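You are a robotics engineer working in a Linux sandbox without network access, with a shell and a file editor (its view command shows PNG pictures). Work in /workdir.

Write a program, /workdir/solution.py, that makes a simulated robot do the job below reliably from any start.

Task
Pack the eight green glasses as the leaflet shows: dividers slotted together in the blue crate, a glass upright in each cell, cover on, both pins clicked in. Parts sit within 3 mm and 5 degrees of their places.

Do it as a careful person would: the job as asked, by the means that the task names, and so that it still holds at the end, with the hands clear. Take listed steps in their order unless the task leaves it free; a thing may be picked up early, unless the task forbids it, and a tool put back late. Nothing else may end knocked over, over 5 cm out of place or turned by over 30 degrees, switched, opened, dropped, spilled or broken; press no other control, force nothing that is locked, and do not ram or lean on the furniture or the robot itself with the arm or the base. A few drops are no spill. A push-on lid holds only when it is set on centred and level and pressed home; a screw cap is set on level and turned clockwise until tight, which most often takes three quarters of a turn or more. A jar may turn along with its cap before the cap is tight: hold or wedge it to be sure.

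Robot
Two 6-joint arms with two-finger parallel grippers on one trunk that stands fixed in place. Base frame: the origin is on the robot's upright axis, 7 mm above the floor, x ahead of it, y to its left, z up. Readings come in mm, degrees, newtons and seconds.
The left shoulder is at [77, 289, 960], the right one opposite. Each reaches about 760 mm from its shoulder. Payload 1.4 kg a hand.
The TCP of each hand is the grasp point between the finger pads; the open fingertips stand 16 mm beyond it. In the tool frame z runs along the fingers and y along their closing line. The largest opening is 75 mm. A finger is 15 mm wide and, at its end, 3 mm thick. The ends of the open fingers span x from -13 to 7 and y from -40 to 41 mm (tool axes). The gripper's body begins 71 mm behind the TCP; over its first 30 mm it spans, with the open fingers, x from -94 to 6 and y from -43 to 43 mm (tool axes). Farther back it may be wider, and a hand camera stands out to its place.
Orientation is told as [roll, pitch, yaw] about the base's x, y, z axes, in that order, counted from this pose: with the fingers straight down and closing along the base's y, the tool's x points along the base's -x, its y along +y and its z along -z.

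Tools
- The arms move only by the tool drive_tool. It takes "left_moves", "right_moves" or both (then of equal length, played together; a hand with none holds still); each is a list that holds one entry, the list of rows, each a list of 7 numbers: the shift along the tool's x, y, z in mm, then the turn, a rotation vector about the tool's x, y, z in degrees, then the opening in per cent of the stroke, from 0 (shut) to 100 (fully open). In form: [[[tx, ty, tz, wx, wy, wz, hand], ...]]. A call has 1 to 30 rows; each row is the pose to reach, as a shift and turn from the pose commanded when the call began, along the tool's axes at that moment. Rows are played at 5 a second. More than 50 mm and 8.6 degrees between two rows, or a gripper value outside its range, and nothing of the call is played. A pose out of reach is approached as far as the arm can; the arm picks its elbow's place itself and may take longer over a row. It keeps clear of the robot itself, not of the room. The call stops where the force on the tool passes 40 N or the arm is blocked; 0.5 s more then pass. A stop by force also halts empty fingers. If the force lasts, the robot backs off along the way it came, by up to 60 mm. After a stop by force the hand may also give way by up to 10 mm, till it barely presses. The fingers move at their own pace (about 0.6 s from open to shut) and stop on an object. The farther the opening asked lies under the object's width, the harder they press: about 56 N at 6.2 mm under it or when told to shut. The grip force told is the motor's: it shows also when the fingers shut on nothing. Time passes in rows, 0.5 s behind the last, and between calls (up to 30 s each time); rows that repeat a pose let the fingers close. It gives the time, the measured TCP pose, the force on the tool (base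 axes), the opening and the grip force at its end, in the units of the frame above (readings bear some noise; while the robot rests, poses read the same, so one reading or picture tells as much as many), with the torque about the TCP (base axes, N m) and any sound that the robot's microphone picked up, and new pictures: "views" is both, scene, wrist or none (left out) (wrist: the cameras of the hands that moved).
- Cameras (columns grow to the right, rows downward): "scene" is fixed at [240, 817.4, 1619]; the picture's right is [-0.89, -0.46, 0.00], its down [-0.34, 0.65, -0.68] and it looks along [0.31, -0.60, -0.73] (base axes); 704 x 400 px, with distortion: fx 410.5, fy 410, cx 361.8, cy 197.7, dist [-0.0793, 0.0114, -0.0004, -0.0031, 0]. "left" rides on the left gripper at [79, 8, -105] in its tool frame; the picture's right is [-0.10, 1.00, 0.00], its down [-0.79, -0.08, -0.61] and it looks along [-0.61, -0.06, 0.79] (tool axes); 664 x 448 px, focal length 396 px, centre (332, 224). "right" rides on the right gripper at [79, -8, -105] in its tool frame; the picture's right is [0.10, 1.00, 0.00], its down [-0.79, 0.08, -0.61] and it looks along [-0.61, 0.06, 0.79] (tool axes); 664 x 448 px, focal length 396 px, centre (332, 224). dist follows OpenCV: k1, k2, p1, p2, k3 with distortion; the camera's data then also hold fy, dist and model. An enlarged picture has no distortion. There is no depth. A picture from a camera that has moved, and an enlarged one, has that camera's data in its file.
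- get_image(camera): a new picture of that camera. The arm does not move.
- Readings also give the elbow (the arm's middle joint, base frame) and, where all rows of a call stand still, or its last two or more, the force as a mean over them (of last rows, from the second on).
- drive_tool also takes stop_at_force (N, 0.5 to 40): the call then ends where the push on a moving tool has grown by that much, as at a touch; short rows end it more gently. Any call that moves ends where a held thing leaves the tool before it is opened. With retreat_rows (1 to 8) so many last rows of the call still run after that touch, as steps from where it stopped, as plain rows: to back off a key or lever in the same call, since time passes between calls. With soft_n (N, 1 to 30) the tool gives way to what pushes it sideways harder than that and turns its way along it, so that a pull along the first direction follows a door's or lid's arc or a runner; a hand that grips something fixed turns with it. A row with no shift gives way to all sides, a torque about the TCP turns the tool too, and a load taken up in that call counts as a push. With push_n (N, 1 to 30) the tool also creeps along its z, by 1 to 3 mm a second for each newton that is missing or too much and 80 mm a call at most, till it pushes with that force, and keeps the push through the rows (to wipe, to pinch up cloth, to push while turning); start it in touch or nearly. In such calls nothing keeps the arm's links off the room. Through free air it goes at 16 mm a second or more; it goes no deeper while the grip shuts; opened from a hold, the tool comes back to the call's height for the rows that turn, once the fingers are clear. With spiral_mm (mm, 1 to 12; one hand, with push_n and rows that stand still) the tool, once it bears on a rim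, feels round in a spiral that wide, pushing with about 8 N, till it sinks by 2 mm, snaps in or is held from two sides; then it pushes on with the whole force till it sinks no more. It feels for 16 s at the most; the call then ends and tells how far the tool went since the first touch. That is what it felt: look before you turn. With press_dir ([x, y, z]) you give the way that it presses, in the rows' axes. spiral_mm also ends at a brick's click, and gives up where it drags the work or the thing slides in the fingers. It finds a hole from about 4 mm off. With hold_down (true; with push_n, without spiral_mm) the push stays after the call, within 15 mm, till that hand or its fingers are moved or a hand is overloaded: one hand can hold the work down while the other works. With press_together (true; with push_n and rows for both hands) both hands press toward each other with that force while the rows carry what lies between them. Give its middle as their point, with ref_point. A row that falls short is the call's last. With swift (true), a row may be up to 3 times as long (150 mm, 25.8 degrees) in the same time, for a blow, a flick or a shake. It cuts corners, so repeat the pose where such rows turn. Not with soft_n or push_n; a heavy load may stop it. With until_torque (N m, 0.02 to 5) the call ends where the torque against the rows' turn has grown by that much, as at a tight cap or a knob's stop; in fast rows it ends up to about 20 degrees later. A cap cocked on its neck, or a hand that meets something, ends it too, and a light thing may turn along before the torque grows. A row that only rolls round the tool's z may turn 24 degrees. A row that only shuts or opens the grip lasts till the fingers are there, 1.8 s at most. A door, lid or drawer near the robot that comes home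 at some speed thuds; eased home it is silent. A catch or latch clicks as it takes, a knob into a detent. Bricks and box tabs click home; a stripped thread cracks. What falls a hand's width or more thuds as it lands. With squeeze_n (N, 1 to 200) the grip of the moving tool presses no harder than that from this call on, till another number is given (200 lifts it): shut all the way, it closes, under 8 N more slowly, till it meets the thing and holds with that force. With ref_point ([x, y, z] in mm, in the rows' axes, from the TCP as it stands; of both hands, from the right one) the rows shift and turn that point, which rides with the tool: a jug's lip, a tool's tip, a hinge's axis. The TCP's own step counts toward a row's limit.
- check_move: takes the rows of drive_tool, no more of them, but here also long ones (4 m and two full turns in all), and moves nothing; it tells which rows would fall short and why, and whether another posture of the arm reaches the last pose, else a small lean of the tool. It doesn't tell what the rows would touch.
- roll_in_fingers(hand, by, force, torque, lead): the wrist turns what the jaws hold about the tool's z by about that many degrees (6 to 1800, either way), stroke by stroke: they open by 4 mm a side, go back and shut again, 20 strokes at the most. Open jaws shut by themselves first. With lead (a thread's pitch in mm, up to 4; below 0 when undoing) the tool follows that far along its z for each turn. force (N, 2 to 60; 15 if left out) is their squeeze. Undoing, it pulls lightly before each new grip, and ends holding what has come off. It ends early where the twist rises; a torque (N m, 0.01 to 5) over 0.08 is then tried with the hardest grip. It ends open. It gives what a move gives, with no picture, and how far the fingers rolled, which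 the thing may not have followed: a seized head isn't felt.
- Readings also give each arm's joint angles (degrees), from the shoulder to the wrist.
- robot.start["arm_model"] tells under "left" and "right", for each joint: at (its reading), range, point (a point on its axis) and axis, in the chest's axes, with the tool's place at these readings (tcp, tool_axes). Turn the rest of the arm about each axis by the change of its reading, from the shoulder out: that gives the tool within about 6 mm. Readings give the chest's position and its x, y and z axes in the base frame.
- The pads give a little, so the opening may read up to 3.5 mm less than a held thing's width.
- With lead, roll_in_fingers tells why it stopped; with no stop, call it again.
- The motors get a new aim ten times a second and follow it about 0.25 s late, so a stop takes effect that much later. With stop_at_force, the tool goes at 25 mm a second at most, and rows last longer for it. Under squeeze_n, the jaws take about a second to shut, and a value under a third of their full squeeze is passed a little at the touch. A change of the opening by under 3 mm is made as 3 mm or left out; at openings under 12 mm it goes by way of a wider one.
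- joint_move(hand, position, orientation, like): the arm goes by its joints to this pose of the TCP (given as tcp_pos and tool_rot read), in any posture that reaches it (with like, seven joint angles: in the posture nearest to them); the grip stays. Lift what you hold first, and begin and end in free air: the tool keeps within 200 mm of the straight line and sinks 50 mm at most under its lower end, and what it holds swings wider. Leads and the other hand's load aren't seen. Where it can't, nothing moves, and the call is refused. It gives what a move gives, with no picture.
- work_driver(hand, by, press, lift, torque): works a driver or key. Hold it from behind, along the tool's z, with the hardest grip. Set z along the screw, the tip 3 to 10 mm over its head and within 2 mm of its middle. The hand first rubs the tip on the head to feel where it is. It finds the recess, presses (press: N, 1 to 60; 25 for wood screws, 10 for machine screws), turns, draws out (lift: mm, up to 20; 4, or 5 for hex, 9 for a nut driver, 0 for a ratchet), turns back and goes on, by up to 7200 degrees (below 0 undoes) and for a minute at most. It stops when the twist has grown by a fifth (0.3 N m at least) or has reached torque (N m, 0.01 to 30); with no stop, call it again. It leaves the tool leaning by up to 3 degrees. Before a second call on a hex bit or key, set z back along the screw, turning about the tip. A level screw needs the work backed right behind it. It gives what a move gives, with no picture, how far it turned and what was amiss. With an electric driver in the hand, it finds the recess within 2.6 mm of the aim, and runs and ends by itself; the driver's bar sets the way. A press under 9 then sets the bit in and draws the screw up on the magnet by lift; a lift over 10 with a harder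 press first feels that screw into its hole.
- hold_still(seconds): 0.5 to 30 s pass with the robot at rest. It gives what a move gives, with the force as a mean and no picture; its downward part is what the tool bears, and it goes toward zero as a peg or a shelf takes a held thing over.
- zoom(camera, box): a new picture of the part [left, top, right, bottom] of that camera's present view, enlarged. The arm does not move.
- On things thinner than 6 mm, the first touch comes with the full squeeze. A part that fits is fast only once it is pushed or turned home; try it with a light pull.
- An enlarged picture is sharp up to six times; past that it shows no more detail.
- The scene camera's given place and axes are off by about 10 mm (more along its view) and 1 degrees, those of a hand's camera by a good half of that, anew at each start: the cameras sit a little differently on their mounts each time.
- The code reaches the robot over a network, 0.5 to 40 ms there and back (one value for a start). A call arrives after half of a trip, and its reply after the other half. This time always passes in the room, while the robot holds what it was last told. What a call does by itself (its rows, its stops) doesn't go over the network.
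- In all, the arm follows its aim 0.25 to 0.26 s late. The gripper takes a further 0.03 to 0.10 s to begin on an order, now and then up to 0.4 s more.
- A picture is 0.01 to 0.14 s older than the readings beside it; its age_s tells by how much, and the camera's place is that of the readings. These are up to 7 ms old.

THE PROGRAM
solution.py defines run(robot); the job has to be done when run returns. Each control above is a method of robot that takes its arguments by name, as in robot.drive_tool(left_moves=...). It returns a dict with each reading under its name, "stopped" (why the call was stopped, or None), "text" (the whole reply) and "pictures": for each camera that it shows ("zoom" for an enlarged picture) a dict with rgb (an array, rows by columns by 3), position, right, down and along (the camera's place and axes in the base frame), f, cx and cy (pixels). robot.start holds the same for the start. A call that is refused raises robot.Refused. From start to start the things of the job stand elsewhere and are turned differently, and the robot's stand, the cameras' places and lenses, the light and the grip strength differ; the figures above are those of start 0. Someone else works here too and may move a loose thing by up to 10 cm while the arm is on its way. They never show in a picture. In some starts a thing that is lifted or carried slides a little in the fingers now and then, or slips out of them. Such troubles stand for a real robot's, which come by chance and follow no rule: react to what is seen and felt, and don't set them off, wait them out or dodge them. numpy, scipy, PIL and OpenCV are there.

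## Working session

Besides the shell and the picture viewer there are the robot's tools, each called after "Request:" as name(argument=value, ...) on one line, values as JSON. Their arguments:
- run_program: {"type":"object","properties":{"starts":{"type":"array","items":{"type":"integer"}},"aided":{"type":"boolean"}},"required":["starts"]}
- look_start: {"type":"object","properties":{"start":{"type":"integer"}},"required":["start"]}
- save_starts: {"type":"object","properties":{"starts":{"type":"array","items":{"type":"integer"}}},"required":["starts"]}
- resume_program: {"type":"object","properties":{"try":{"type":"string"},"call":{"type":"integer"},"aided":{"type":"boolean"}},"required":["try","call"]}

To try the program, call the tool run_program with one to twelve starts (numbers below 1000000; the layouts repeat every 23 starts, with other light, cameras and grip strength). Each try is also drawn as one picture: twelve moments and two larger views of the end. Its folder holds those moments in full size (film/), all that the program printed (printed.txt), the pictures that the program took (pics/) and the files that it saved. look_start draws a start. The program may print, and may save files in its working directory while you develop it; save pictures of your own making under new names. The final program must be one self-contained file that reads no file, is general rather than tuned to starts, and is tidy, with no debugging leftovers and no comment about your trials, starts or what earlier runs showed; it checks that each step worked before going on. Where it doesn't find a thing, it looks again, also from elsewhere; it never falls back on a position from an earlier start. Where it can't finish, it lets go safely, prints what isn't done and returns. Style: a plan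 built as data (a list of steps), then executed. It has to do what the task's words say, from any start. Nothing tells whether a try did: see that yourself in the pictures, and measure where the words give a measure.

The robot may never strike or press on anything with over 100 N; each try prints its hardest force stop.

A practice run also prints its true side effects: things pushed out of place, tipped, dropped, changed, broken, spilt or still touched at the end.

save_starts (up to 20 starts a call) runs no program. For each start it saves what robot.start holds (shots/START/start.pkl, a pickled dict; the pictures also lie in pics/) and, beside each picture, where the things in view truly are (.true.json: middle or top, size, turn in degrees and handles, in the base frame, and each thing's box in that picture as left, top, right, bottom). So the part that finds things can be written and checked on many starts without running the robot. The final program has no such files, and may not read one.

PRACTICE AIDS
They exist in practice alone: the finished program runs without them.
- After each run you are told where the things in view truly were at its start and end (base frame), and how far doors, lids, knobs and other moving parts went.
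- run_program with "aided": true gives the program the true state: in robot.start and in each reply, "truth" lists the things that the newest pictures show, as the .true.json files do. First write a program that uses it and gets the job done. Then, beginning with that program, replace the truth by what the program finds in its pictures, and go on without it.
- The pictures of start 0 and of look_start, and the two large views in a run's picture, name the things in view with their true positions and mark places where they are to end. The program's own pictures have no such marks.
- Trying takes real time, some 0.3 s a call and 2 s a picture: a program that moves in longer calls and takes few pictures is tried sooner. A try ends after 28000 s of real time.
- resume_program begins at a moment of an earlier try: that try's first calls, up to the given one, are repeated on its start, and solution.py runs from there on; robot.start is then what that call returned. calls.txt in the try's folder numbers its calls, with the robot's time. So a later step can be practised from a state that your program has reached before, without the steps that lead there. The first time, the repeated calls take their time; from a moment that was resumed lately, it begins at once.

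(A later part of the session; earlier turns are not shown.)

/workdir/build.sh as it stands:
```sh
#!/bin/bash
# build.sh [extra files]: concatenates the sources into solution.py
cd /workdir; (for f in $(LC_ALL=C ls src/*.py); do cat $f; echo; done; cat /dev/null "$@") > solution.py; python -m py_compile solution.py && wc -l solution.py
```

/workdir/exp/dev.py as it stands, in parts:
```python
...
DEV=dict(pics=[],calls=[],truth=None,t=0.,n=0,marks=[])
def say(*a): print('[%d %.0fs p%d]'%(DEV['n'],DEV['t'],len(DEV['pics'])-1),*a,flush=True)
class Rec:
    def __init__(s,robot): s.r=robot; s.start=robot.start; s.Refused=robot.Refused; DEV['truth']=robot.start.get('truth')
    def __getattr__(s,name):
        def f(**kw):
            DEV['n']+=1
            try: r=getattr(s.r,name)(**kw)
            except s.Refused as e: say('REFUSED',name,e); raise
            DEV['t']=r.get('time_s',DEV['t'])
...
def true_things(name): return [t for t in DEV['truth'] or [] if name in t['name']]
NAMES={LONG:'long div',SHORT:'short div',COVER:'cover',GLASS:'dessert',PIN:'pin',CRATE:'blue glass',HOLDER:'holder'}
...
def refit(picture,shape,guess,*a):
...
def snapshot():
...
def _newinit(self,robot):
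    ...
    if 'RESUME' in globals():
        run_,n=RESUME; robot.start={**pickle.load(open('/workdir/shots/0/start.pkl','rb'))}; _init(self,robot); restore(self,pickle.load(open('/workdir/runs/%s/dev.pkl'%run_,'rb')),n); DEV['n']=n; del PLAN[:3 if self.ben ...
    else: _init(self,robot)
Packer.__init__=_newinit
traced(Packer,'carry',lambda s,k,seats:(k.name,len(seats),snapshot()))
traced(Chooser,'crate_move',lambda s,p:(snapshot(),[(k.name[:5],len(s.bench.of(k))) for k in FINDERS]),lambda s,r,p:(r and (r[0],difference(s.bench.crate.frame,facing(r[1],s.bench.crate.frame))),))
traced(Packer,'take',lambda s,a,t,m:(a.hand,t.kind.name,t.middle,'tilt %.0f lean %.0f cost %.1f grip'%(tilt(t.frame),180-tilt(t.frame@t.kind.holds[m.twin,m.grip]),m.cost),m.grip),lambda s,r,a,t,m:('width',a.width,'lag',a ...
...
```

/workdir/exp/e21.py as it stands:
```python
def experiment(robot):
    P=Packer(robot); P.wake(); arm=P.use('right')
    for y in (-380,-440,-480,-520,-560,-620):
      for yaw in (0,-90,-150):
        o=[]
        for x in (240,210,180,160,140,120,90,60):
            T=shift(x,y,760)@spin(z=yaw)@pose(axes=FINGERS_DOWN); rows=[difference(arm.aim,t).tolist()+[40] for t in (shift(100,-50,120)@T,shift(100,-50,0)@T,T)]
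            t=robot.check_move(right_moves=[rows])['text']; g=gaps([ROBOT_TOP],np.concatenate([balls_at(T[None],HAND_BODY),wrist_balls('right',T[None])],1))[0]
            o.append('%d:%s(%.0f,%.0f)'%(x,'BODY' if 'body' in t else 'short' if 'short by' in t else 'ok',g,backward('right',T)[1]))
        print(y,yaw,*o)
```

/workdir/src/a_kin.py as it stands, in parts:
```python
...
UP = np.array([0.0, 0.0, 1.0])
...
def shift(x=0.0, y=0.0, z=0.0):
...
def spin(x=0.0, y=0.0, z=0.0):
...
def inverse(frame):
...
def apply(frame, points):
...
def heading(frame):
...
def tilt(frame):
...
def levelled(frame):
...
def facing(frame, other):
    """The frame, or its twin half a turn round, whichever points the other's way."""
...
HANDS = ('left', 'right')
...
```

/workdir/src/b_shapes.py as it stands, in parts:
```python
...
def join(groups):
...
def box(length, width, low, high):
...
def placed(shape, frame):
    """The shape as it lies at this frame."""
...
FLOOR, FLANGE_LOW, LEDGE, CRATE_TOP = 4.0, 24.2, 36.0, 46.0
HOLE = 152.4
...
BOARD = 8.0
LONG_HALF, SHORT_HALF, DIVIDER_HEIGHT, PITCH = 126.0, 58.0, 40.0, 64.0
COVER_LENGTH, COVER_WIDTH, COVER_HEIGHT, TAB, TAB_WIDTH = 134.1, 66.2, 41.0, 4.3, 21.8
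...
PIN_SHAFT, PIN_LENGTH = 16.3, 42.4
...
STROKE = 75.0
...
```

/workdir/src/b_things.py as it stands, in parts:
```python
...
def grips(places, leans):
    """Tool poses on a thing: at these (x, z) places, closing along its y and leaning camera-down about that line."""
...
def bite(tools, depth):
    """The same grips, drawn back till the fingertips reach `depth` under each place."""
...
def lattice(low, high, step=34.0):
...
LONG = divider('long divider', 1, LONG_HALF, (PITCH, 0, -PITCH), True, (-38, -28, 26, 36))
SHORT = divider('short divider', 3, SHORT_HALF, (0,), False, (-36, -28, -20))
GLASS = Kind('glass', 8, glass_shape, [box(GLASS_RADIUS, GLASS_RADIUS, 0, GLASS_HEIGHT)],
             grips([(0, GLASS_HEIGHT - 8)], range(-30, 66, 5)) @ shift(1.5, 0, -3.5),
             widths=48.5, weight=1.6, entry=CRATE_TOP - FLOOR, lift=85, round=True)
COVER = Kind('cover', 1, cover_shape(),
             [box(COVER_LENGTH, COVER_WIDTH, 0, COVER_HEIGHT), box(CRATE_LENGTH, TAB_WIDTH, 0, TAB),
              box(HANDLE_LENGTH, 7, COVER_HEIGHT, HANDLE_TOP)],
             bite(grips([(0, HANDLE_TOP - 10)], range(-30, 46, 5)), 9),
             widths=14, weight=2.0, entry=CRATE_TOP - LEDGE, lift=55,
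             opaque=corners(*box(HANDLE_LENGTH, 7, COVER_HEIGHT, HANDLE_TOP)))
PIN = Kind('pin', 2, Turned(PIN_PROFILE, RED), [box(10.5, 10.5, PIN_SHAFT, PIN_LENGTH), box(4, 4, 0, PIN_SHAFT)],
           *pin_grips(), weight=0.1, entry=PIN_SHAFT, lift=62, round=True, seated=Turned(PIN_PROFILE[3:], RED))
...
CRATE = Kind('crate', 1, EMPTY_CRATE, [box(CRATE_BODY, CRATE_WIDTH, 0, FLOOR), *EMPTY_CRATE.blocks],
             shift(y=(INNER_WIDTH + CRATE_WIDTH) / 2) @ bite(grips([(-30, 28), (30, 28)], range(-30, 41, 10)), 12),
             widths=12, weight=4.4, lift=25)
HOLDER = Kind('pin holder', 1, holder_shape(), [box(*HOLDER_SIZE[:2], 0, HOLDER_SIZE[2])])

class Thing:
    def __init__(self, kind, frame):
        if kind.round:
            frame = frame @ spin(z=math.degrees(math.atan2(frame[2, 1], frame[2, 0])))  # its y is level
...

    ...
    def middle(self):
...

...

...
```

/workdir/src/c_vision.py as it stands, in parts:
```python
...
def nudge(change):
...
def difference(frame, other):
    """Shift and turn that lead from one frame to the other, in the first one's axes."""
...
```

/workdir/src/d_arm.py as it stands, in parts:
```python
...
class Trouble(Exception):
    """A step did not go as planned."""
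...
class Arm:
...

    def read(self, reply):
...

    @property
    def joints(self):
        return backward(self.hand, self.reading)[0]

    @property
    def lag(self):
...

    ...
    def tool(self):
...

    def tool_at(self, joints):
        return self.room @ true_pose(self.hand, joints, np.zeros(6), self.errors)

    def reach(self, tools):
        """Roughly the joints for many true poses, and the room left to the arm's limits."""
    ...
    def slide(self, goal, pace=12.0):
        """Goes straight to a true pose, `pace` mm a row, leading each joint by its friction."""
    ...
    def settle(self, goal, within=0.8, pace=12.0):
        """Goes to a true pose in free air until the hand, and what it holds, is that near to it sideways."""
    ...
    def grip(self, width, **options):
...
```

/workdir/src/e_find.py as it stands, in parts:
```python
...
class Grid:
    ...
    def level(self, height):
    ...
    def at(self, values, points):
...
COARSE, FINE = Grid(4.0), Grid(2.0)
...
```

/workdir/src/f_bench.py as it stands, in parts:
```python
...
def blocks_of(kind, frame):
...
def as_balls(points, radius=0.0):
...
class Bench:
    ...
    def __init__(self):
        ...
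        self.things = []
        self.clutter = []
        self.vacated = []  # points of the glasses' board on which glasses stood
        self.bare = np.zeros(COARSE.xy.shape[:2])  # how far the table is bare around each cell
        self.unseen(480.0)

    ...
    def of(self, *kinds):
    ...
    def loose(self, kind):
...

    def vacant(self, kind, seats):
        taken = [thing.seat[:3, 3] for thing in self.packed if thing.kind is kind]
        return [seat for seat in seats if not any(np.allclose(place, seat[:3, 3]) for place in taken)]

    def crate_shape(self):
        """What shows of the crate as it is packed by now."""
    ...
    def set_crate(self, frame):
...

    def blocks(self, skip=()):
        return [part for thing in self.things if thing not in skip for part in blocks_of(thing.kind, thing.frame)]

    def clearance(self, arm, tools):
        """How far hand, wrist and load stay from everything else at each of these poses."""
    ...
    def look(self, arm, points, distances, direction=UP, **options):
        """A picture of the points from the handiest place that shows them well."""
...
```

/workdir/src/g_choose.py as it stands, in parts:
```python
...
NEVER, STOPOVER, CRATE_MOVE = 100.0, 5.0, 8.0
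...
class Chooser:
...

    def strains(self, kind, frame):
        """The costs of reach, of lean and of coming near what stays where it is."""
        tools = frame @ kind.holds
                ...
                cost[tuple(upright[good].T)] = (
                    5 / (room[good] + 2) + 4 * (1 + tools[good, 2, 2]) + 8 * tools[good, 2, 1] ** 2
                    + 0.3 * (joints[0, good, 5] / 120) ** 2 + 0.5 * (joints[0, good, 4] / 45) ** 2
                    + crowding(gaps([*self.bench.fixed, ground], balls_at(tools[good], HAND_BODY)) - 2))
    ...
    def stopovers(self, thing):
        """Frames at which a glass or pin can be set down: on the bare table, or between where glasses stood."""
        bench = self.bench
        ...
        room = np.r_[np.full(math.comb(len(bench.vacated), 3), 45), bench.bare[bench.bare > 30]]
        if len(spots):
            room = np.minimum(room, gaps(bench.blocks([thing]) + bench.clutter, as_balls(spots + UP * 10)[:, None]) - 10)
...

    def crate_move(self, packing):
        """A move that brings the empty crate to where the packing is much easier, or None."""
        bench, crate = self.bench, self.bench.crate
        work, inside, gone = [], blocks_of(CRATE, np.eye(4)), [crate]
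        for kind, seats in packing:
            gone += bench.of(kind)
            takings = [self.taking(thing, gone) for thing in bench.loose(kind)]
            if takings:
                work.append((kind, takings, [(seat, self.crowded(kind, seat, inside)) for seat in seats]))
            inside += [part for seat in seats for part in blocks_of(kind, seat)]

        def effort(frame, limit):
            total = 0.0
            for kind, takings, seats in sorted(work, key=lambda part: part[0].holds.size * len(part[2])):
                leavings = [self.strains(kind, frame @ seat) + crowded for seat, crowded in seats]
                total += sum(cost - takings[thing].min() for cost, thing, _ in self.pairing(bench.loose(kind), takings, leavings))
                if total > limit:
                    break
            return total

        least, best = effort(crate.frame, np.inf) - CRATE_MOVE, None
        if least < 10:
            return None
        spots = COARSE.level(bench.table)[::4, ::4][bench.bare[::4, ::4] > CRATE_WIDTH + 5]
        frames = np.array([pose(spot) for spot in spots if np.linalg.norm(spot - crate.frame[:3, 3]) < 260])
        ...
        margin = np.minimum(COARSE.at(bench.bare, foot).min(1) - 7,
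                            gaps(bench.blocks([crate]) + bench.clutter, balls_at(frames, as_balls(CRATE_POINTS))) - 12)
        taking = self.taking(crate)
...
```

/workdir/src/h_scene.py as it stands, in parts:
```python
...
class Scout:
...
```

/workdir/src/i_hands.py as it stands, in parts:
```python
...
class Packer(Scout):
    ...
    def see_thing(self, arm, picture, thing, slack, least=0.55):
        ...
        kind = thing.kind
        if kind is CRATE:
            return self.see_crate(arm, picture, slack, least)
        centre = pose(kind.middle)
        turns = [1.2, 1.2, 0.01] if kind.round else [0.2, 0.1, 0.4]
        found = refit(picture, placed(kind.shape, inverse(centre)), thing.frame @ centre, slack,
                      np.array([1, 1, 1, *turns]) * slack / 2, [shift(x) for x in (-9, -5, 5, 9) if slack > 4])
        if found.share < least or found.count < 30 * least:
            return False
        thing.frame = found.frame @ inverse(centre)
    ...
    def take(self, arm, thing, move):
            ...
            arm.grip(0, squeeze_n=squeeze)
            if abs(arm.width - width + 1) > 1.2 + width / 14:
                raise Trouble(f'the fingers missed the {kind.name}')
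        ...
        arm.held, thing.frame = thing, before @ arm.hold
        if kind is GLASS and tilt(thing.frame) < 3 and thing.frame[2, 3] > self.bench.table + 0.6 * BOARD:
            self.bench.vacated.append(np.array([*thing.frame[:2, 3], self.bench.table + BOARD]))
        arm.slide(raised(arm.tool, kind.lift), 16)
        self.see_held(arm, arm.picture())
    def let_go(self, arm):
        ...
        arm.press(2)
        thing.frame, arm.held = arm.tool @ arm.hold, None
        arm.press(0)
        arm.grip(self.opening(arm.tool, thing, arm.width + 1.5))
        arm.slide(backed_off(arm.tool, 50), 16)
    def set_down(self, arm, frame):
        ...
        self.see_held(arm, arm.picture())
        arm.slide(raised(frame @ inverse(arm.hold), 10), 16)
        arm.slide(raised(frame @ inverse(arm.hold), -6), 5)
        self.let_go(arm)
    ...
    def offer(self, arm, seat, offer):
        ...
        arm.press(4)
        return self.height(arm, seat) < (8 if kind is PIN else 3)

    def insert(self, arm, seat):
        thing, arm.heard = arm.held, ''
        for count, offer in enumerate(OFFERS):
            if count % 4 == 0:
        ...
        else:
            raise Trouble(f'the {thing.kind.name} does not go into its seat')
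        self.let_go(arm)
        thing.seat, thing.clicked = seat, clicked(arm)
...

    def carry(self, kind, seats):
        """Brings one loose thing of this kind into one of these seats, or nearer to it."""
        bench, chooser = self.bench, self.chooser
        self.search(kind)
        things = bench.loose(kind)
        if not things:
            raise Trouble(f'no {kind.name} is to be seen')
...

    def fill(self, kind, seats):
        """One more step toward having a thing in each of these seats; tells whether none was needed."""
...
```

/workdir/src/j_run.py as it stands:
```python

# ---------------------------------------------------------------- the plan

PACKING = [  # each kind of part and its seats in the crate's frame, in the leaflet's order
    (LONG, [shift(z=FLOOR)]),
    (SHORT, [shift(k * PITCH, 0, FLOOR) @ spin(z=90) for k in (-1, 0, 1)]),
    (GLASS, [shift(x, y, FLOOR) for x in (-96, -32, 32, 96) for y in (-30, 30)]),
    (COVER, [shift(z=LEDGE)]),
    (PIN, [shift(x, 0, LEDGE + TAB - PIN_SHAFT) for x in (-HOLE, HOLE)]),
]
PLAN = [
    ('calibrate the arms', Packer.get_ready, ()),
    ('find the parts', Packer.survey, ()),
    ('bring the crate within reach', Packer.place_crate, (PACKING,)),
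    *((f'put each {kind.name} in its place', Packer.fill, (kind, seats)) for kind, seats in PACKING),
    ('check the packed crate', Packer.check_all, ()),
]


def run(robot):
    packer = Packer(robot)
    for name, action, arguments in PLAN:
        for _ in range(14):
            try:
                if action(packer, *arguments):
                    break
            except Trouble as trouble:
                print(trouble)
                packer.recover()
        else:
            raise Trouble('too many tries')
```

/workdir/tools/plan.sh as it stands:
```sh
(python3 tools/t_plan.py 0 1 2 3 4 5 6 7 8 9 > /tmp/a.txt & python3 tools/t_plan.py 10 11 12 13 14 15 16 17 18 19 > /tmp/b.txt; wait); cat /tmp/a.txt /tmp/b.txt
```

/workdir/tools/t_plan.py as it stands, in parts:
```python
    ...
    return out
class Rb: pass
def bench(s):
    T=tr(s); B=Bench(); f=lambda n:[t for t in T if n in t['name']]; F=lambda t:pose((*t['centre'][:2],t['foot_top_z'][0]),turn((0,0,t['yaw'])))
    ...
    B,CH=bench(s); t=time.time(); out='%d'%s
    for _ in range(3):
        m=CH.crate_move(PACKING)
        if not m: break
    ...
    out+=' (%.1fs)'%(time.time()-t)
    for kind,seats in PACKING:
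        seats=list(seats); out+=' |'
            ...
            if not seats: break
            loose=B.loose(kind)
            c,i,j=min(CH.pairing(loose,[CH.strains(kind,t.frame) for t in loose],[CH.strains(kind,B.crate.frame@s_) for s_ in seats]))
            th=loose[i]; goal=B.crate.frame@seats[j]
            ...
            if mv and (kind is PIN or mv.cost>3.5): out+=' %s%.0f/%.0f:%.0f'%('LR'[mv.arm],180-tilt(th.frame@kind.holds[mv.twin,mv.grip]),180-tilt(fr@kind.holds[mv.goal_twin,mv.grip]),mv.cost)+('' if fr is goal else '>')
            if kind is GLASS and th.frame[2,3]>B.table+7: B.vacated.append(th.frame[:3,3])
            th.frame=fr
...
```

View /workdir/view/a.png

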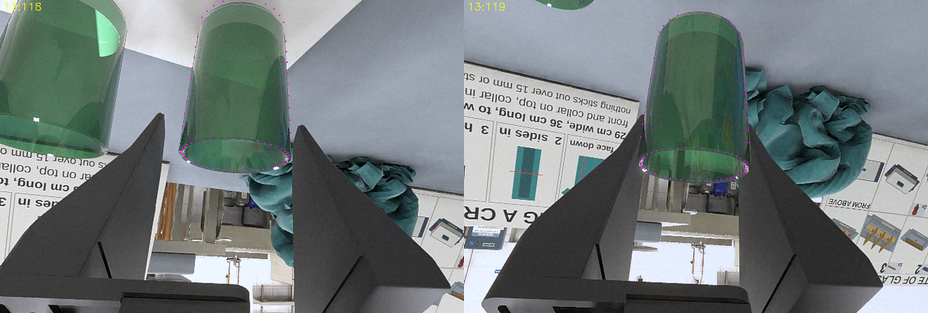

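```bash
cd /workdir && cat tools/ed.py && python3 - <<'E'
import sys; sys.path.insert(0,'tools')
from ed import *
sub('b_things',"""bite(grips([(-30, 28), (30, 28)], range(-30, 41, 10)), 12),
             widths=12,""","""bite(grips([(-40, 38), (24, 38)], range(-20, 41, 10)), 24),
             widths=10.5,""")
sub('i_hands',"if abs(arm.width - width + 1) > 1.2 + width / 14:","if not max(0.45 * width, width - 4.8) < arm.width < 1.04 * width + 0.9:")
sub('i_hands',"(8 if kind is PIN else 3)","(11 if kind is PIN else 3)")
sub('f_bench',"""    def blocks(self, skip=()):
""","""    def blocks(self, skip=()):
        if any(thing and thing.kind is CRATE for thing in skip):
            skip = [*skip, *self.packed]
""")
sub('g_choose','''    def strains(self, kind, frame):
        """The costs of reach, of lean and of coming near what stays where it is."""''','''    def strains(self, kind, frame, wary=0):
        """The costs of reach, of lean and of coming near what stays where it is; `wary` is that of bare reach."""''')
sub('g_choose',"5 / (room[good] + 2) + 4 * (1 + tools[good, 2, 2]) + 8 * tools[good, 2, 1] ** 2\n","5 / (room[good] + 2) + wary * (room[good] < 3) + 4 * (1 + tools[good, 2, 2]) + 8 * tools[good, 2, 1] ** 2\n")
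between('g_choose',"    def crate_move(self, packing):","        least, best =",'''    def crate_move(self, packing):
        """A move that brings the crate to where the rest of the packing is much easier, or None."""
        bench, crate = self.bench, self.bench.crate
        work, inside, gone = [], blocks_of(CRATE, np.eye(4)), [crate]
        for kind, seats in packing:
            gone += bench.of(kind)
            takings = [self.taking(thing, gone) for thing in bench.loose(kind)]
            if takings:
                work.append((kind, takings, [(seat, self.crowded(kind, seat, inside)) for seat in bench.vacant(kind, seats)]))
            inside += [part for seat in seats for part in blocks_of(kind, seat)]

        def effort(frame, limit):
            """The next divider has to go in here; for the rest the crate can be moved again, till it holds glasses."""
            dividers, rest, total = [], 0.0, 0.0
            for kind, takings, seats in sorted(work, key=lambda part: part[0].round):
                leavings = [self.strains(kind, frame @ seat, 9) + crowded for seat, crowded in seats]
                costs = sorted(cost - takings[thing].min() for cost, thing, _ in self.pairing(bench.loose(kind), takings, leavings))
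                dividers, rest = (dividers + costs, rest) if kind in (LONG, SHORT) else (dividers, rest + sum(costs))
                total = dividers[0] + np.minimum(dividers[1:], 50).sum() + min(rest, 48) if dividers else rest
                if total > limit:
                    break
            return total

''')
sub('g_choose',"as_balls(CRATE_POINTS))) - 12)","as_balls(CRATE.hull))) - 14)")
E
```

```text
def sub(f,a,b):
    f='/workdir/src/'+f if '/' not in f else f
    s=open(f).read(); assert s.count(a)==1,(f,a,s.count(a)); open(f,'w').write(s.replace(a,b))
def between(f,a,z,b):
    f='/workdir/src/'+f if '/' not in f else f
    s=open(f).read(); assert s.count(a)==1,(f,a,s.count(a)); i=s.index(a); j=s.index(z,i+1) if z else len(s); open(f,'w').write(s[:i]+b+s[j:])Traceback (most recent call last):
  File "<stdin>", line 3, in <module>
  File "/workdir/tools/ed.py", line 3, in sub
    s=open(f).read(); assert s.count(a)==1,(f,a,s.count(a)); open(f,'w').write(s.replace(a,b))
      ~~~~^^^
FileNotFoundError: [Errno 2] No such file or directory: '/workdir/src/b_things'
```

```bash
cd /workdir && sed -i "s|f='/workdir/src/'+f if '/' not in f else f|f='/workdir/src/'+f.removesuffix('.py')+'.py' if '/' not in f else f|" tools/ed.py && python3 - <<'E'
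import sys; sys.path.insert(0,'tools')
from ed import *
sub('b_things',"""bite(grips([(-30, 28), (30, 28)], range(-30, 41, 10)), 12),
             widths=12,""","""bite(grips([(-40, 38), (24, 38)], range(-20, 41, 10)), 24),
             widths=10.5,""")
sub('b_things',"""

class Thing:""","""SEATS = {  # where the parts go, in the crate's frame
    LONG: [shift(z=FLOOR)],
    SHORT: [shift(k * PITCH, 0, FLOOR) @ spin(z=90) for k in (-1, 0, 1)],
    GLASS: [shift(x, y, FLOOR) for x in (-96, -32, 32, 96) for y in (-30, 30)],
    COVER: [shift(z=LEDGE)],
    PIN: [shift(x, 0, LEDGE + TAB - PIN_SHAFT) for x in (-HOLE, HOLE)],
}


class Thing:""")
sub('i_hands',"if abs(arm.width - width + 1) > 1.2 + width / 14:","if not max(0.45 * width, width - 4.8) < arm.width < 1.04 * width + 0.9:")
sub('i_hands',"(8 if kind is PIN else 3)","(11 if kind is PIN else 3)")
sub('f_bench',"""    def blocks(self, skip=()):
""","""    def blocks(self, skip=()):
        if any(thing and thing.kind is CRATE for thing in skip):
            skip = [*skip, *self.packed]
""")
sub('f_bench',"def vacant(self, kind, seats):","def vacant(self, kind):")
sub('f_bench',"[seat for seat in seats if not any(np.allclose","[seat for seat in SEATS[kind] if not any(np.allclose")
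sub('g_choose','''    def strains(self, kind, frame):
        """The costs of reach, of lean and of coming near what stays where it is."""''','''    def strains(self, kind, frame, wary=0):
        """The costs of reach, of lean and of coming near what stays where it is; `wary` is that of bare reach."""''')
sub('g_choose',"5 / (room[good] + 2) + 4 * (1 + tools[good, 2, 2]) + 8 * tools[good, 2, 1] ** 2\n","5 / (room[good] + 2) + wary * (room[good] < 3) + 4 * (1 + tools[good, 2, 2]) + 8 * tools[good, 2, 1] ** 2\n")
between('g_choose',"    def crate_move(self, packing):","        least, best =",'''    def crate_move(self):
        """A move that brings the crate to where the rest of the packing is much easier, or None."""
        bench, crate = self.bench, self.bench.crate
        work, inside, gone = [], blocks_of(CRATE, np.eye(4)), [crate]
        for kind, seats in SEATS.items():
            gone += bench.of(kind)
            takings = [self.taking(thing, gone) for thing in bench.loose(kind)]
            if takings:
                work.append((kind, takings, [(seat, self.crowded(kind, seat, inside)) for seat in bench.vacant(kind)]))
            inside += [part for seat in seats for part in blocks_of(kind, seat)]

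        def effort(frame, limit):
            """The next divider has to go in here; for the rest the crate can be moved again, till it holds glasses."""
            dividers, rest, total = [], 0.0, 0.0
            for kind, takings, seats in sorted(work, key=lambda part: part[0].round):
                leavings = [self.strains(kind, frame @ seat, 9) + crowded for seat, crowded in seats]
                pairs = self.pairing(bench.loose(kind), takings, leavings)
                costs = sorted(cost - takings[thing].min() for cost, thing, _ in pairs)
                dividers, rest = (dividers + costs, rest) if kind in (LONG, SHORT) else (dividers, rest + sum(costs))
                total = dividers[0] + np.minimum(dividers[1:], 50).sum() + min(rest, 48) if dividers else rest
                if total > limit:
                    break
            return total

''')
sub('g_choose',"as_balls(CRATE_POINTS))) - 12)","as_balls(CRATE.hull))) - 14)")
s=open('tools/t_plan.py').read()
i=s.index("    for _ in range(3):\n        m=CH.crate"); j=s.index("    for kind,seats in PACKING")
s=s[:i]+s[j:]
s=s.replace("in PACKING:","in SEATS.items():").replace("            loose=B.loose(kind)\n","""            for _ in range(3*(len(B.packed)<5)):
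                m=CH.crate_move()
                if not m: break
                d=difference(B.crate.frame,facing(m[1],B.crate.frame)); out+=' CRATE(%s %.0fmm %.0fdeg)'%('LR'[m[0].arm],np.linalg.norm(d[:3]),d[5]); B.set_crate(m[1]@nudge(RNG.normal(size=6)*[2,2,0,0,0,1.5]))
            loose=B.loose(kind)
""").replace("class Rb: pass","class Rb: pass\nRNG=np.random.default_rng(1)")
open('tools/t_plan.py','w').write(s)
E
time sh tools/plan.sh
```

```text
Still running in the background as job /tmp/bash_jobs.1000/2eebcf7bb353 (pid 6086).
```

```bash
cd /workdir && python3 - <<'E'
import sys; sys.path.insert(0,'tools')
from ed import *
sub('d_arm','''    def tool_at(self, joints):''','''    @property
    def holding(self):
        return self.held is not None and self.width > 0.4 * self.held.kind.widths.min()

    def tool_at(self, joints):''')
sub('i_hands','''        if kind is CRATE:
            return
        found = refit(picture, placed(kind.shape, arm.grasp), arm.tool, 2.5, (1.5, 0.6, 1.5, 1.8, 2, 1.8), SLIDES, 0.2)
        if found.share > 0.45 and found.count > 11:
            arm.hold = inverse(arm.tool) @ found.frame @ arm.grasp
        elif arm.width < 0.4 * kind.widths.min():
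            raise Trouble(f'the {kind.name} has slipped out of the hand')
''','''        if not arm.holding:
            raise Trouble(f'the {kind.name} has slipped out of the hand')
        shape = self.bench.crate_shape() if kind is CRATE else kind.shape
        found = refit(picture, placed(shape, arm.grasp), arm.tool, 2.5, (1.5, 0.6, 1.5, 1.8, 2, 1.8), SLIDES, 0.2)
        if found.share > 0.45 and found.count > 11:
            arm.hold = inverse(arm.tool) @ found.frame @ arm.grasp
''')
sub('i_hands','''        thing.frame, arm.held = arm.tool @ arm.hold, None
''','''        thing.frame, arm.held = arm.tool @ arm.hold, None
        self.bench.set_crate(self.bench.crate.frame)
''')
sub('i_hands','''        arm.slide(raised(frame @ inverse(arm.hold), 10), 16)
''','''        arm.settle(raised(frame @ inverse(arm.hold), 20), 1.2, 16)
''')
between('i_hands',"        for count, offer in enumerate(OFFERS):","        else:\n            raise Trouble(f'the {thing.kind.name} does not go",'''        placed_over = False
        for count, offer in enumerate(OFFERS):
            try:
                if count % 4 == 0 or not placed_over:
                    self.approach(arm, seat)
                if self.offer(arm, seat, offer):
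                    break
                placed_over = True
            except Trouble:
                placed_over = False
                if not arm.holding:
                    raise
            arm.slide(raised(arm.tool, max(thing.kind.entry + 8 - self.height(arm, seat), 8)))
''')
sub('i_hands','''    def carry(self, kind, seats):
        """Brings one loose thing of this kind into one of these seats, or nearer to it."""
        bench, chooser = self.bench, self.chooser
        self.search(kind)
        things = bench.loose(kind)
''','''    def carry(self, kind):
        """Brings one loose thing of this kind into a seat, or nearer to one."""
        bench, chooser = self.bench, self.chooser
        things, seats = bench.loose(kind), bench.vacant(kind)
''')
between('i_hands',"    def fill(self, kind, seats):",None,'''    def move_crate(self):
        """Moves the crate, while it is still light, to where it is easier to pack; tells whether that was needed."""
        bench = self.bench
        better = not any(thing.kind is GLASS for thing in bench.packed) and self.chooser.crate_move()
        if better:
            move, frame = better
            arm = self.use(HANDS[move.arm])
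            before = bench.crate.frame
            self.locate_crate(arm)
            if np.linalg.norm(difference(before, bench.crate.frame)) < 8:
                self.take(arm, bench.crate, move)
                self.set_down(arm, frame @ CRATE.twins[move.goal_twin])
                self.locate_crate(arm)
        return bool(better)

    def fill(self, kind):
        """One more step toward having a thing in each seat of its kind; tells whether none was needed."""
        vacant = self.bench.vacant(kind)
        proud = [pin for pin in self.bench.packed if pin.kind is PIN and not pin.clicked]
        if proud:
            self.click_in(proud[0])
        elif vacant:
            self.search(kind)
            if not self.move_crate():
                self.carry(kind)
        return not (proud or vacant)

    def check_all(self):
        arm = self.busy or self.use('right')
        arm.opening = STROKE
        self.confirm(arm, self.locate_crate(arm), self.bench.of(COVER, PIN))
        return True

    def recover(self):
        """Frees the working hand after a mishap: what it still holds goes back to where it was taken from."""
        arm = self.busy
        if arm is None:
            return
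        if not arm.holding:
            if arm.held:
                self.bench.lose(arm.held, arm.tool @ arm.hold)
                self.robot.hold_still(seconds=4)
            arm.held = None
            arm.grip(min(max(arm.width + 6, 12), STROKE))
        if arm.tool[2, 3] < self.bench.table + 150:
            arm.slide(raised(arm.tool, 45))
        if arm.held:
            self.set_down(arm, arm.held.frame)

    def clear_hands(self):
        if self.busy and self.busy.held:
            self.recover()
        for arm in self.arms.values():
            self.rest(arm)
        return True
''')
sub('f_bench','''    @property
    def fixed(self):''','''    def lose(self, thing, frame):
        """Notes that a thing has fallen from this frame."""
        if thing.kind is CRATE:
            self.set_crate(shift(z=self.table - frame[2, 3]) @ levelled(frame))
        else:
            self.things.remove(thing)
        self.last_seen[thing.kind] = apply(frame, thing.kind.middle)

    @property
    def fixed(self):''')
sub('f_bench',"        self.clutter = []\n","        self.clutter = []\n        self.last_seen = {}  # for each kind, where a thing that has gone missing was\n")
open('src/j_run.py','w').write('''

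# ---------------------------------------------------------------- the plan
# Each step is repeated until it tells that it is done.

PLAN = [
    ('calibrate the arms', Packer.get_ready),
    ('find the parts', Packer.survey),
    ('slot the long divider into the crate', Packer.fill, LONG),
    ('slot the short dividers onto it', Packer.fill, SHORT),
    ('stand a glass in each cell', Packer.fill, GLASS),
    ('put the cover on', Packer.fill, COVER),
    ('click both pins in', Packer.fill, PIN),
    ('check the packed crate', Packer.check_all),
    ('take the hands away', Packer.clear_hands),
]


def perform(packer, action, *arguments):
    """Tells whether the step got done."""
    mishaps = 0
    for _ in range(36):
        try:
            if mishaps:
                packer.recover()
            if action(packer, *arguments):
                return True
            mishaps = 0
        except (Trouble, packer.robot.Refused) as trouble:
            print(trouble)
            mishaps += 1
            if mishaps == 6:
                break
    return False


def run(robot):
    packer = Packer(robot)
    for number, (_, *step) in enumerate(PLAN):
        if not perform(packer, *step):
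            perform(packer, Packer.clear_hands)
            print('Not done:', '; '.join(name for name, *_ in PLAN[number:]))
            return
''')
s=open('exp/dev.py').read()
s=s.replace("lambda s,k,seats:(k.name,len(seats),snapshot())","lambda s,k:(k.name,len(s.bench.vacant(k)),snapshot())").replace("lambda s,p:(snapshot(),[(k","lambda s:(snapshot(),[(k").replace("lambda s,r,p:(r and (r[0],difference","lambda s,r:(r and (int(r[0].arm),difference").replace("in PACKING","in SEATS.items()").replace("del PLAN[:3 if self.bench.packed else 2]","del PLAN[:2]")
open('exp/dev.py','w').write(s)
E
cat /tmp/a.txt /tmp/b.txt
```

```text
(no output)
```

```bash
cat /tmp/a.txt /tmp/b.txt; cat /tmp/bash_jobs.1000/2eebcf7bb353/stderr
```

```text
0 | CRATE(L 59mm 47deg) | | | | R12/12:1> R37/50:4 R3/3:0> L42/45:4 84.3s
1 | CRATE(R 89mm 72deg) | | | | R38/18:2> L42/45:5 R3/3:1> R42/45:4 77.7s
2 | CRATE(L 62mm 89deg) | | | | R3/3:1> L42/45:4 R3/3:1> R37/50:4 98.1s
3 | | | | | R12/12:1> R42/45:4 R18/18:1> L42/45:4 97.6s
4 | | | | | R30/30:2 L12/12:1> L37/50:7 101.6s
5 | CRATE(L 71mm -61deg) | | | | R15/15:2 R15/15:2 29.4s
6 | CRATE(L 105mm 82deg) | | | | R3/3:1> R3/3:1> L42/45:4 R3/3:1> R42/45:4 86.2s
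7 | CRATE(L 123mm 72deg) | | | | L32/55:5 R3/3:0> R37/50:4 126.9s
8 | CRATE(L 43mm 83deg) | | | | L21/3:1> L12/12:1> R42/45:4 R3/3:1> L42/45:4 141.6s
9 | CRATE(R 46mm 41deg) | | | | R12/12:0> L42/45:4 R41/46:5 89.0s
10 | | | | | R15/15:2 R3/3:0> L42/45:4 62.1s
11 | CRATE(L 90mm -69deg) | | R55/55:5 | | R42/45:4 R3/3:1> L42/45:4 86.0s
12 | | | | | R30/30:3 R3/3:1> L42/45:4 76.5s
13 | CRATE(L 51mm -53deg) | | R45/45:4 | | R30/30:2 L44/50:4 51.6s
14 | | | | | L42/45:4 R32/55:6 85.7s
15 | CRATE(R 128mm -66deg) | CRATE(R 50mm -48deg) CRATE(R 50mm 46deg) CRATE(R 7mm -0deg) | | | R37/50:5 R38/38:2> R3/3:0> R3/3:0> R3/3:0> R3/3:0> R3/3:0> R3/3:0> R3/3:0> R3/3:0> R3/3:0> R3/3:0> R3/3:0> R3/3:0> 75.8s
16 | | CRATE(L 22mm -45deg) | | | R30/30:2 R20/10:5> L42/45:4 111.0s
17 | CRATE(R 47mm -45deg) | | | | R42/45:4 R13/18:1> L42/45:4 85.3s
18 | CRATE(L 17mm -71deg) | | R45/45:4 R45/45:5 | | R37/50:4 L42/45:4 96.8s
19 | CRATE(L 31mm -75deg) | | | | R37/50:5 R18/18:1> L42/45:4 103.3s

real	15m32.925s
user	28m3.990s
sys	1m1.229s
```

```bash
cd /workdir && python3 - <<'E'
import sys; sys.path.insert(0,'tools')
from ed import *
sub('g_choose',"sorted(work, key=lambda part: part[0].round)","sorted(work, key=lambda part: part[0] is GLASS)")
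sub('g_choose',"        if least < 10:\n","        if least < 24:\n")
E
cat > tools/q.py <<'E'
from t_plan import *
import cProfile,pstats
B,CH=bench(15)
for k in range(2):
    t=time.time(); m=CH.crate_move(); print(time.time()-t)
    if m: B.set_crate(m[1]); print(m[1][:3,3],heading(m[1]))
for t in B.things: print(t.kind.name,t.middle.round(),round(heading(t.frame)),round(tilt(t.frame)),end='; ')
print()
for t in B.of(SHORT): 
    tk=CH.taking(t); print([(a,w,SHORT.grips[g][0,3].round(),round(180-tilt(SHORT.grips[g])),tk[a,w,g].round(1)) for a,w,g in np.argwhere(tk<NEVER)][:6].__repr__().replace('np.int64','').replace('np.float64',''))
pr=cProfile.Profile(); B,CH=bench(8); pr.enable(); CH.crate_move(); pr.disable(); pstats.Stats(pr).sort_stats('tottime').print_stats(6)
E
python3 tools/q.py | grep -v '^$' | cut -c1-900
```

```text
8.565330505371094
[ 436. -164.  739.] 78.0
7.68722128868103
crate [ 436. -164.  762.] 78 0; long divider [614. 148. 767.] -13 0; cover [592.  54. 780.] -13 0; short divider [697. 172. 767.] -13 0; short divider [550. 206. 767.] -13 0; short divider [633. 230. 767.] -13 0; glass [ 586. -461.  780.] 0 0; glass [ 568. -539.  780.] 0 0; glass [ 409. -368.  778.] 0 0; glass [ 515. -431.  780.] 0 0; glass [ 490. -520.  780.] 0 0; glass [ 472. -598.  780.] 0 0; glass [ 316. -545.  777.] 0 0; glass [ 412. -502.  780.] 0 0; pin [ 560. -598.  757.] 168 87; pin [ 310. -481.  749.] -164 87; 
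[((0), (0), (-41.0), 35, (1.4)), ((0), (0), (-42.0), 40, (2.1)), ((0), (0), (-33.0), 35, (1.4)), ((0), (0), (-34.0), 40, (2.0)), ((0), (0), (-26.0), 40, (2.0))]
[((0), (0), (-36.0), 0, (0.7)), ((0), (0), (-37.0), 5, (0.5)), ((0), (0), (-37.0), 10, (0.5)), ((0), (0), (-38.0), 15, (0.6)), ((0), (0), (-39.0), 20, (0.7)), ((0), (0), (-40.0), 25, (0.8))]
[((0), (0), (-39.0), 20, (0.8)), ((0), (0), (-40.0), 25, (0.9)), ((0), (0), (-40.0), 30, (1.0)), ((0), (0), (-41.0), 35, (1.2)), ((0), (0), (-42.0), 40, (1.4)), ((0), (0), (-31.0), 20, (0.8))]
         2257446 function calls in 18.113 seconds
   Ordered by: internal time
   List reduced from 147 to 6 due to restriction <6>
   ncalls  tottime  percall  cumtime  percall filename:lineno(function)
   197552    8.781    0.000    8.781    0.000 {method 'reduce' of 'numpy.ufunc' objects}
     9101    4.338    0.000   13.044    0.001 /workdir/src/f_bench.py:19(gaps)
     9632    1.553    0.000    2.055    0.000 /workdir/src/a_kin.py:113(backward)
     4816    0.843    0.000   10.360    0.002 /workdir/src/g_choose.py:17(strains)
     9102    0.550    0.000    0.646    0.000 /workdir/src/f_bench.py:34(balls_at)
     9632    0.280    0.000    2.692    0.000 /workdir/src/d_arm.py:85(reach)
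```

```bash
cd /workdir && python3 - <<'E'
import sys; sys.path.insert(0,'tools')
from ed import *
between('f_bench',"    points, least = balls[..., :3], np.full","\n\ndef balls_at",'''    points = np.ascontiguousarray(balls[..., :3].reshape(-1, 3).T)
    least = np.full(points.shape[1], 200.0)
    frames, halves = (np.array([part[k] for part in blocks]) for k in (0, 1))
    apart = np.maximum(points.min(1) - frames[:, :3, 3], frames[:, :3, 3] - points.max(1))
    near = (apart < np.einsum('nij,nj->ni', abs(frames[:, :3, :3]), halves) + 80).all(1)
    for frame, half, is_round, skin in itertools.compress(blocks, near):
        beyond = abs(frame[:3, :3].T @ (points - frame[:3, 3:]))
        if is_round:
            beyond[0], beyond[1] = np.sqrt(beyond[0] ** 2 + beyond[1] ** 2), 0
        beyond -= half[:, None]
        least = np.minimum(least, np.sqrt((np.maximum(beyond, 0) ** 2).sum(0)) + np.minimum(beyond.max(0), 0) - skin)
    return (least.reshape(balls.shape[:-1]) - balls[..., 3]).min(-1)
''')
E
cat > tools/q.py <<'E'
from t_plan import *
import cProfile,pstats
B,CH=bench(15)
t=time.time(); m=CH.crate_move(); print(time.time()-t); B.set_crate(m[1])
for kind in (LONG,SHORT,GLASS,COVER):
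    for th,seat in zip(B.of(kind),SEATS[kind]):
        if kind is GLASS and th.frame[2,3]>B.table+7: B.vacated.append(th.frame[:3,3].copy())
        th.seat=seat
B.set_crate(m[1])
f=lambda c:[(int(a),int(g),round(180-tilt(PIN.grips[g])),float(c[a,g].round(1))) for a,g in np.argwhere(c<NEVER)]
for seat in SEATS[PIN]: print((B.crate.frame@seat)[:3,3],f(CH.leaving(B.of(PIN)[0],B.crate.frame@seat).min(1)))
pin=B.of(PIN)[0]
spots={}
for n,fr in CH.stopovers(pin):
    c=CH.leaving(pin,fr).min(1); k=tuple(apply(fr,[0,0,29])[:2].round().tolist()); spots[k]=np.minimum(spots.get(k,200),c[:,3:7].min(1))
print(spots)
E
python3 tools/q.py | grep -v '^$' | cut -c1-900
```

```text
Traceback (most recent call last):
  File "/workdir/tools/q.py", line 4, in <module>
    t=time.time(); m=CH.crate_move(); print(time.time()-t); B.set_crate(m[1])
                     ~~~~~~~~~~~~~^^
  File "/workdir/src/g_choose.py", line 122, in crate_move
    takings = [self.taking(thing, gone) for thing in bench.loose(kind)]
               ~~~~~~~~~~~^^^^^^^^^^^^^
  File "/workdir/src/g_choose.py", line 53, in taking
    return self.costs(thing.kind, thing.frame, self.bench.blocks([thing, *gone]))
           ~~~~~~~~~~^^^^^^^^^^^^^^^^^^^^^^^^^^^^^^^^^^^^^^^^^^^^^^^^^^^^^^^^^^^^
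  File "/workdir/src/g_choose.py", line 49, in costs
    return costs + self.crowded(kind, frame, blocks, costs.min(0) < NEVER)
                   ~~~~~~~~~~~~^^^^^^^^^^^^^^^^^^^^^^^^^^^^^^^^^^^^^^^^^^^
  File "/workdir/src/g_choose.py", line 44, in crowded
    costs[asked] = crowding(gaps(blocks, hands))
                            ~~~~^^^^^^^^^^^^^^^
  File "/workdir/src/f_bench.py", line 24, in gaps
    apart = np.maximum(points.min(1) - frames[:, :3, 3], frames[:, :3, 3] - points.max(1))
                                       ~~~~~~^^^^^^^^^^
IndexError: too many indices for array: array is 1-dimensional, but 3 were indexed
```

```bash
cd /workdir && python3 - <<'E'
import sys; sys.path.insert(0,'tools')
from ed import *
sub('f_bench',"    frames, halves = (np.array([part[k] for part in blocks]) for k in (0, 1))\n","""    frames = np.reshape([part.frame for part in blocks], (-1, 4, 4))
    halves = np.reshape([part.half for part in blocks], (-1, 3))
""")
E
python3 tools/q.py | grep -v '^$' | cut -c1-900
```

```text
3.1795547008514404
[ 404.31 -313.07  763.  ] [(1, 0, 15, 1.7), (1, 1, 30, 1.9), (1, 2, 40, 2.4), (1, 3, 46, 2.8), (1, 4, 50, 3.1), (1, 5, 55, 3.6), (1, 6, 60, 8.0), (1, 8, 45, 2.6), (1, 9, 50, 3.1), (1, 10, 55, 3.9), (1, 18, 0, 1.5), (1, 19, 15, 1.7)]
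[467.69 -14.93 763.  ] [(0, 0, 15, 4.0), (0, 1, 30, 1.8), (0, 2, 40, 2.2), (0, 3, 46, 2.5), (0, 4, 50, 2.8), (0, 5, 55, 3.2), (0, 6, 60, 7.2), (0, 8, 45, 2.8), (0, 9, 50, 3.3), (0, 10, 55, 4.1), (0, 18, 0, 2.0), (0, 19, 15, 1.9), (1, 0, 15, 1.5), (1, 18, 0, 5.7), (1, 19, 15, 5.8)]
{(620.0, -180.0): array([100., 100.]), (604.0, -252.0): array([100.  ,   2.16]), (592.0, -304.0): array([100.  ,   1.32]), (624.0, -140.0): array([100., 100.]), (628.0, -220.0): array([100.  ,   2.18]), (588.0, -212.0): array([100., 100.]), (664.0, -128.0): array([100., 100.]), (568.0, -736.0): array([100., 100.]), (560.0, -328.0): array([100.  ,   1.04]), (612.0, -340.0): array([100.  ,   1.18]), (288.0, -676.0): array([100.  ,   0.89]), (340.0, -688.0): array([100.  ,   0.93]), (392.0, -700.0): array([100.  ,   1.03]), (444.0, -712.0): array([100., 100.]), (496.0, -724.0): array([100., 100.]), (628.0, -284.0): array([100.  ,   1.29]), (568.0, -272.0): array([100.  ,   1.15]), (600.0, -108.0): array([100., 100.]), (660.0, -168.0): array([100., 100.]), (584.0, -160.0): array([100.  ,   1.22]), (528.0, -748.0): array([100., 100.]), (652.0, -252.0): array([100. ,   2.4]), (704.0, -116.0): 
```

```bash
cd /workdir && python3 - <<'E'
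import sys; sys.path.insert(0,'tools')
from ed import *
sub('f_bench',"        self.vacated = []  # points of the glasses' board on which glasses stood\n","        self.stood, self.spots = [], []  # on the boards: where glasses stood, and where things can be set down\n")
sub('f_bench','''    def lose(self, thing, frame):''','''    def vacate(self, thing):
        """Notes where a board is flat, as a thing is lifted off it."""
        height = thing.frame[2, 3] - self.table - BOARD
        if tilt(thing.frame) < 3 and abs(height) < 3.5:
            frame = shift(z=-height) @ levelled(thing.frame)
            if thing.kind is COVER:
                self.spots += list(apply(frame, lattice(*box(100, 25, 0, 0), 50)))
            if thing.kind is GLASS:
                self.spots += [(frame[:3, 3] + a + b) / 3 for a, b in itertools.combinations(self.stood, 2)]
                self.stood.append(frame[:3, 3])

    def lose(self, thing, frame):''')
between('i_hands',"        if kind is GLASS and tilt(thing.frame) < 3","        arm.slide(raised(arm.tool, kind.lift), 16)","        self.bench.vacate(thing)\n")
between('g_choose','''        """Frames at which a glass or pin can be set down''',"        if len(spots):",'''        """Frames at which a glass or pin can be set down, on the bare table or on a board."""
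        bench = self.bench
        spots = np.reshape([*bench.spots, *COARSE.level(bench.table)[bench.bare > 30]], (-1, 3))
        room = np.r_[np.full(len(bench.spots), 45), bench.bare[bench.bare > 30]]
''')
s=open('tools/t_plan.py').read()
s=s.replace("if kind is GLASS and th.frame[2,3]>B.table+7: B.vacated.append(th.frame[:3,3])","B.vacate(th)")
open('tools/t_plan.py','w').write(s)
s=open('exp/dev.py').read()
s=s.replace("""            try: r=getattr(s.r,name)(**kw)
""","""            try: r=maybe_drop(s.r,name,kw) or getattr(s.r,name)(**kw)
""").replace("class Rec:","""DROP=dict(rows=None)
def maybe_drop(robot,name,kw):
    if DROP['rows'] is None or name!='drive_tool' or not JOB.busy.held: return
    a=JOB.busy; key=a.hand+'_moves'; rows=[list(r) for r in kw[key][0]]; k=DROP['rows']
    if k>=len(rows): DROP['rows']-=len(rows); return
    DROP['rows']=None; rows=(rows+rows[-1:]*3)[:k+3]
    for r in rows[k:]: r[6]=min(100,(a.width+9)/.75)
    robot.drive_tool(**{key:[rows]}); DEV['n']+=1; r=robot.drive_tool(**{key:[[[0]*7]*3]}); say('NOTE practice drop'); return {**r,'stopped':'the held thing left the tool'}
class Rec:""")
open('exp/dev.py','w').write(s)
open('exp/e_drop.py','w').write('''
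def experiment(robot):
    J=Packer(robot); B=J.bench; rng=np.random.default_rng(int(abs(robot.start['left_tcp_pos'][0]*1000+robot.start['left_ft_force'][0]*10)))
    perform(J,Packer.get_ready); perform(J,Packer.survey)
    def dropping(kind):
        DROP['rows']=int(rng.integers(3,24)); n=len(B.of(kind))
        try:
            for _ in range(3):
                if DROP['rows'] is not None: J.carry(kind)
        except Trouble as t: print(t)
        DROP['rows']=None
        a=J.busy; J.recover()
        if len(B.of(kind))==n: return
        kind.count-=1; a.grip(0); at=B.last_seen[kind].copy(); at[2]=B.table+20
        for k,d in enumerate([UP,UP,(-.5,.3,1),(-.3,-.5,1)]):
            try: p=B.look(a,lattice(*box(*[110 if k==0 else 60]*2,0,0))+at,(340,400) if k==0 else (250,300),np.array(d),pixel=(0,-55))
            except Trouble as t: print(t); continue
            T=[t for t in true_things(NAMES[kind]) if all(np.linalg.norm(o.middle-t['centre'])>22 for o in B.of(kind)) and all(np.linalg.norm(np.subtract(g,t['centre']))>12 for g in gone)]
            if T: t=min(T,key=lambda t:np.linalg.norm(at-t['centre'])); at=np.array(t['centre']); say('NOTE fallen',kind.name,p.k,at-[0,0,B.table],t['yaw'],t['tilt'],'from',B.last_seen[kind]-[0,0,B.table]); DEV['marks'].append((kind.name,p.k,t)); snapshot()
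        gone.append(at)
    gone=[]
    def normal(kind,n):
        goal=len(B.packed)+n
        perform(J,lambda J:len(B.packed)>=goal or J.fill(kind))
    if rng.random()<.45:
        if rng.random()<.5: normal(LONG,1)
        else: dropping(LONG)
        for _ in range(3): dropping(SHORT)
        dropping(COVER); dropping(GLASS); dropping(GLASS); dropping(PIN)
    else:
        normal(LONG,1); normal(SHORT,3)
        for _ in range(4): normal(GLASS,1); dropping(GLASS)
        dropping(PIN); dropping(COVER)
''')
E
./build.sh exp/dev.py exp/e_drop.py
```

```text
2195 solution.py
```

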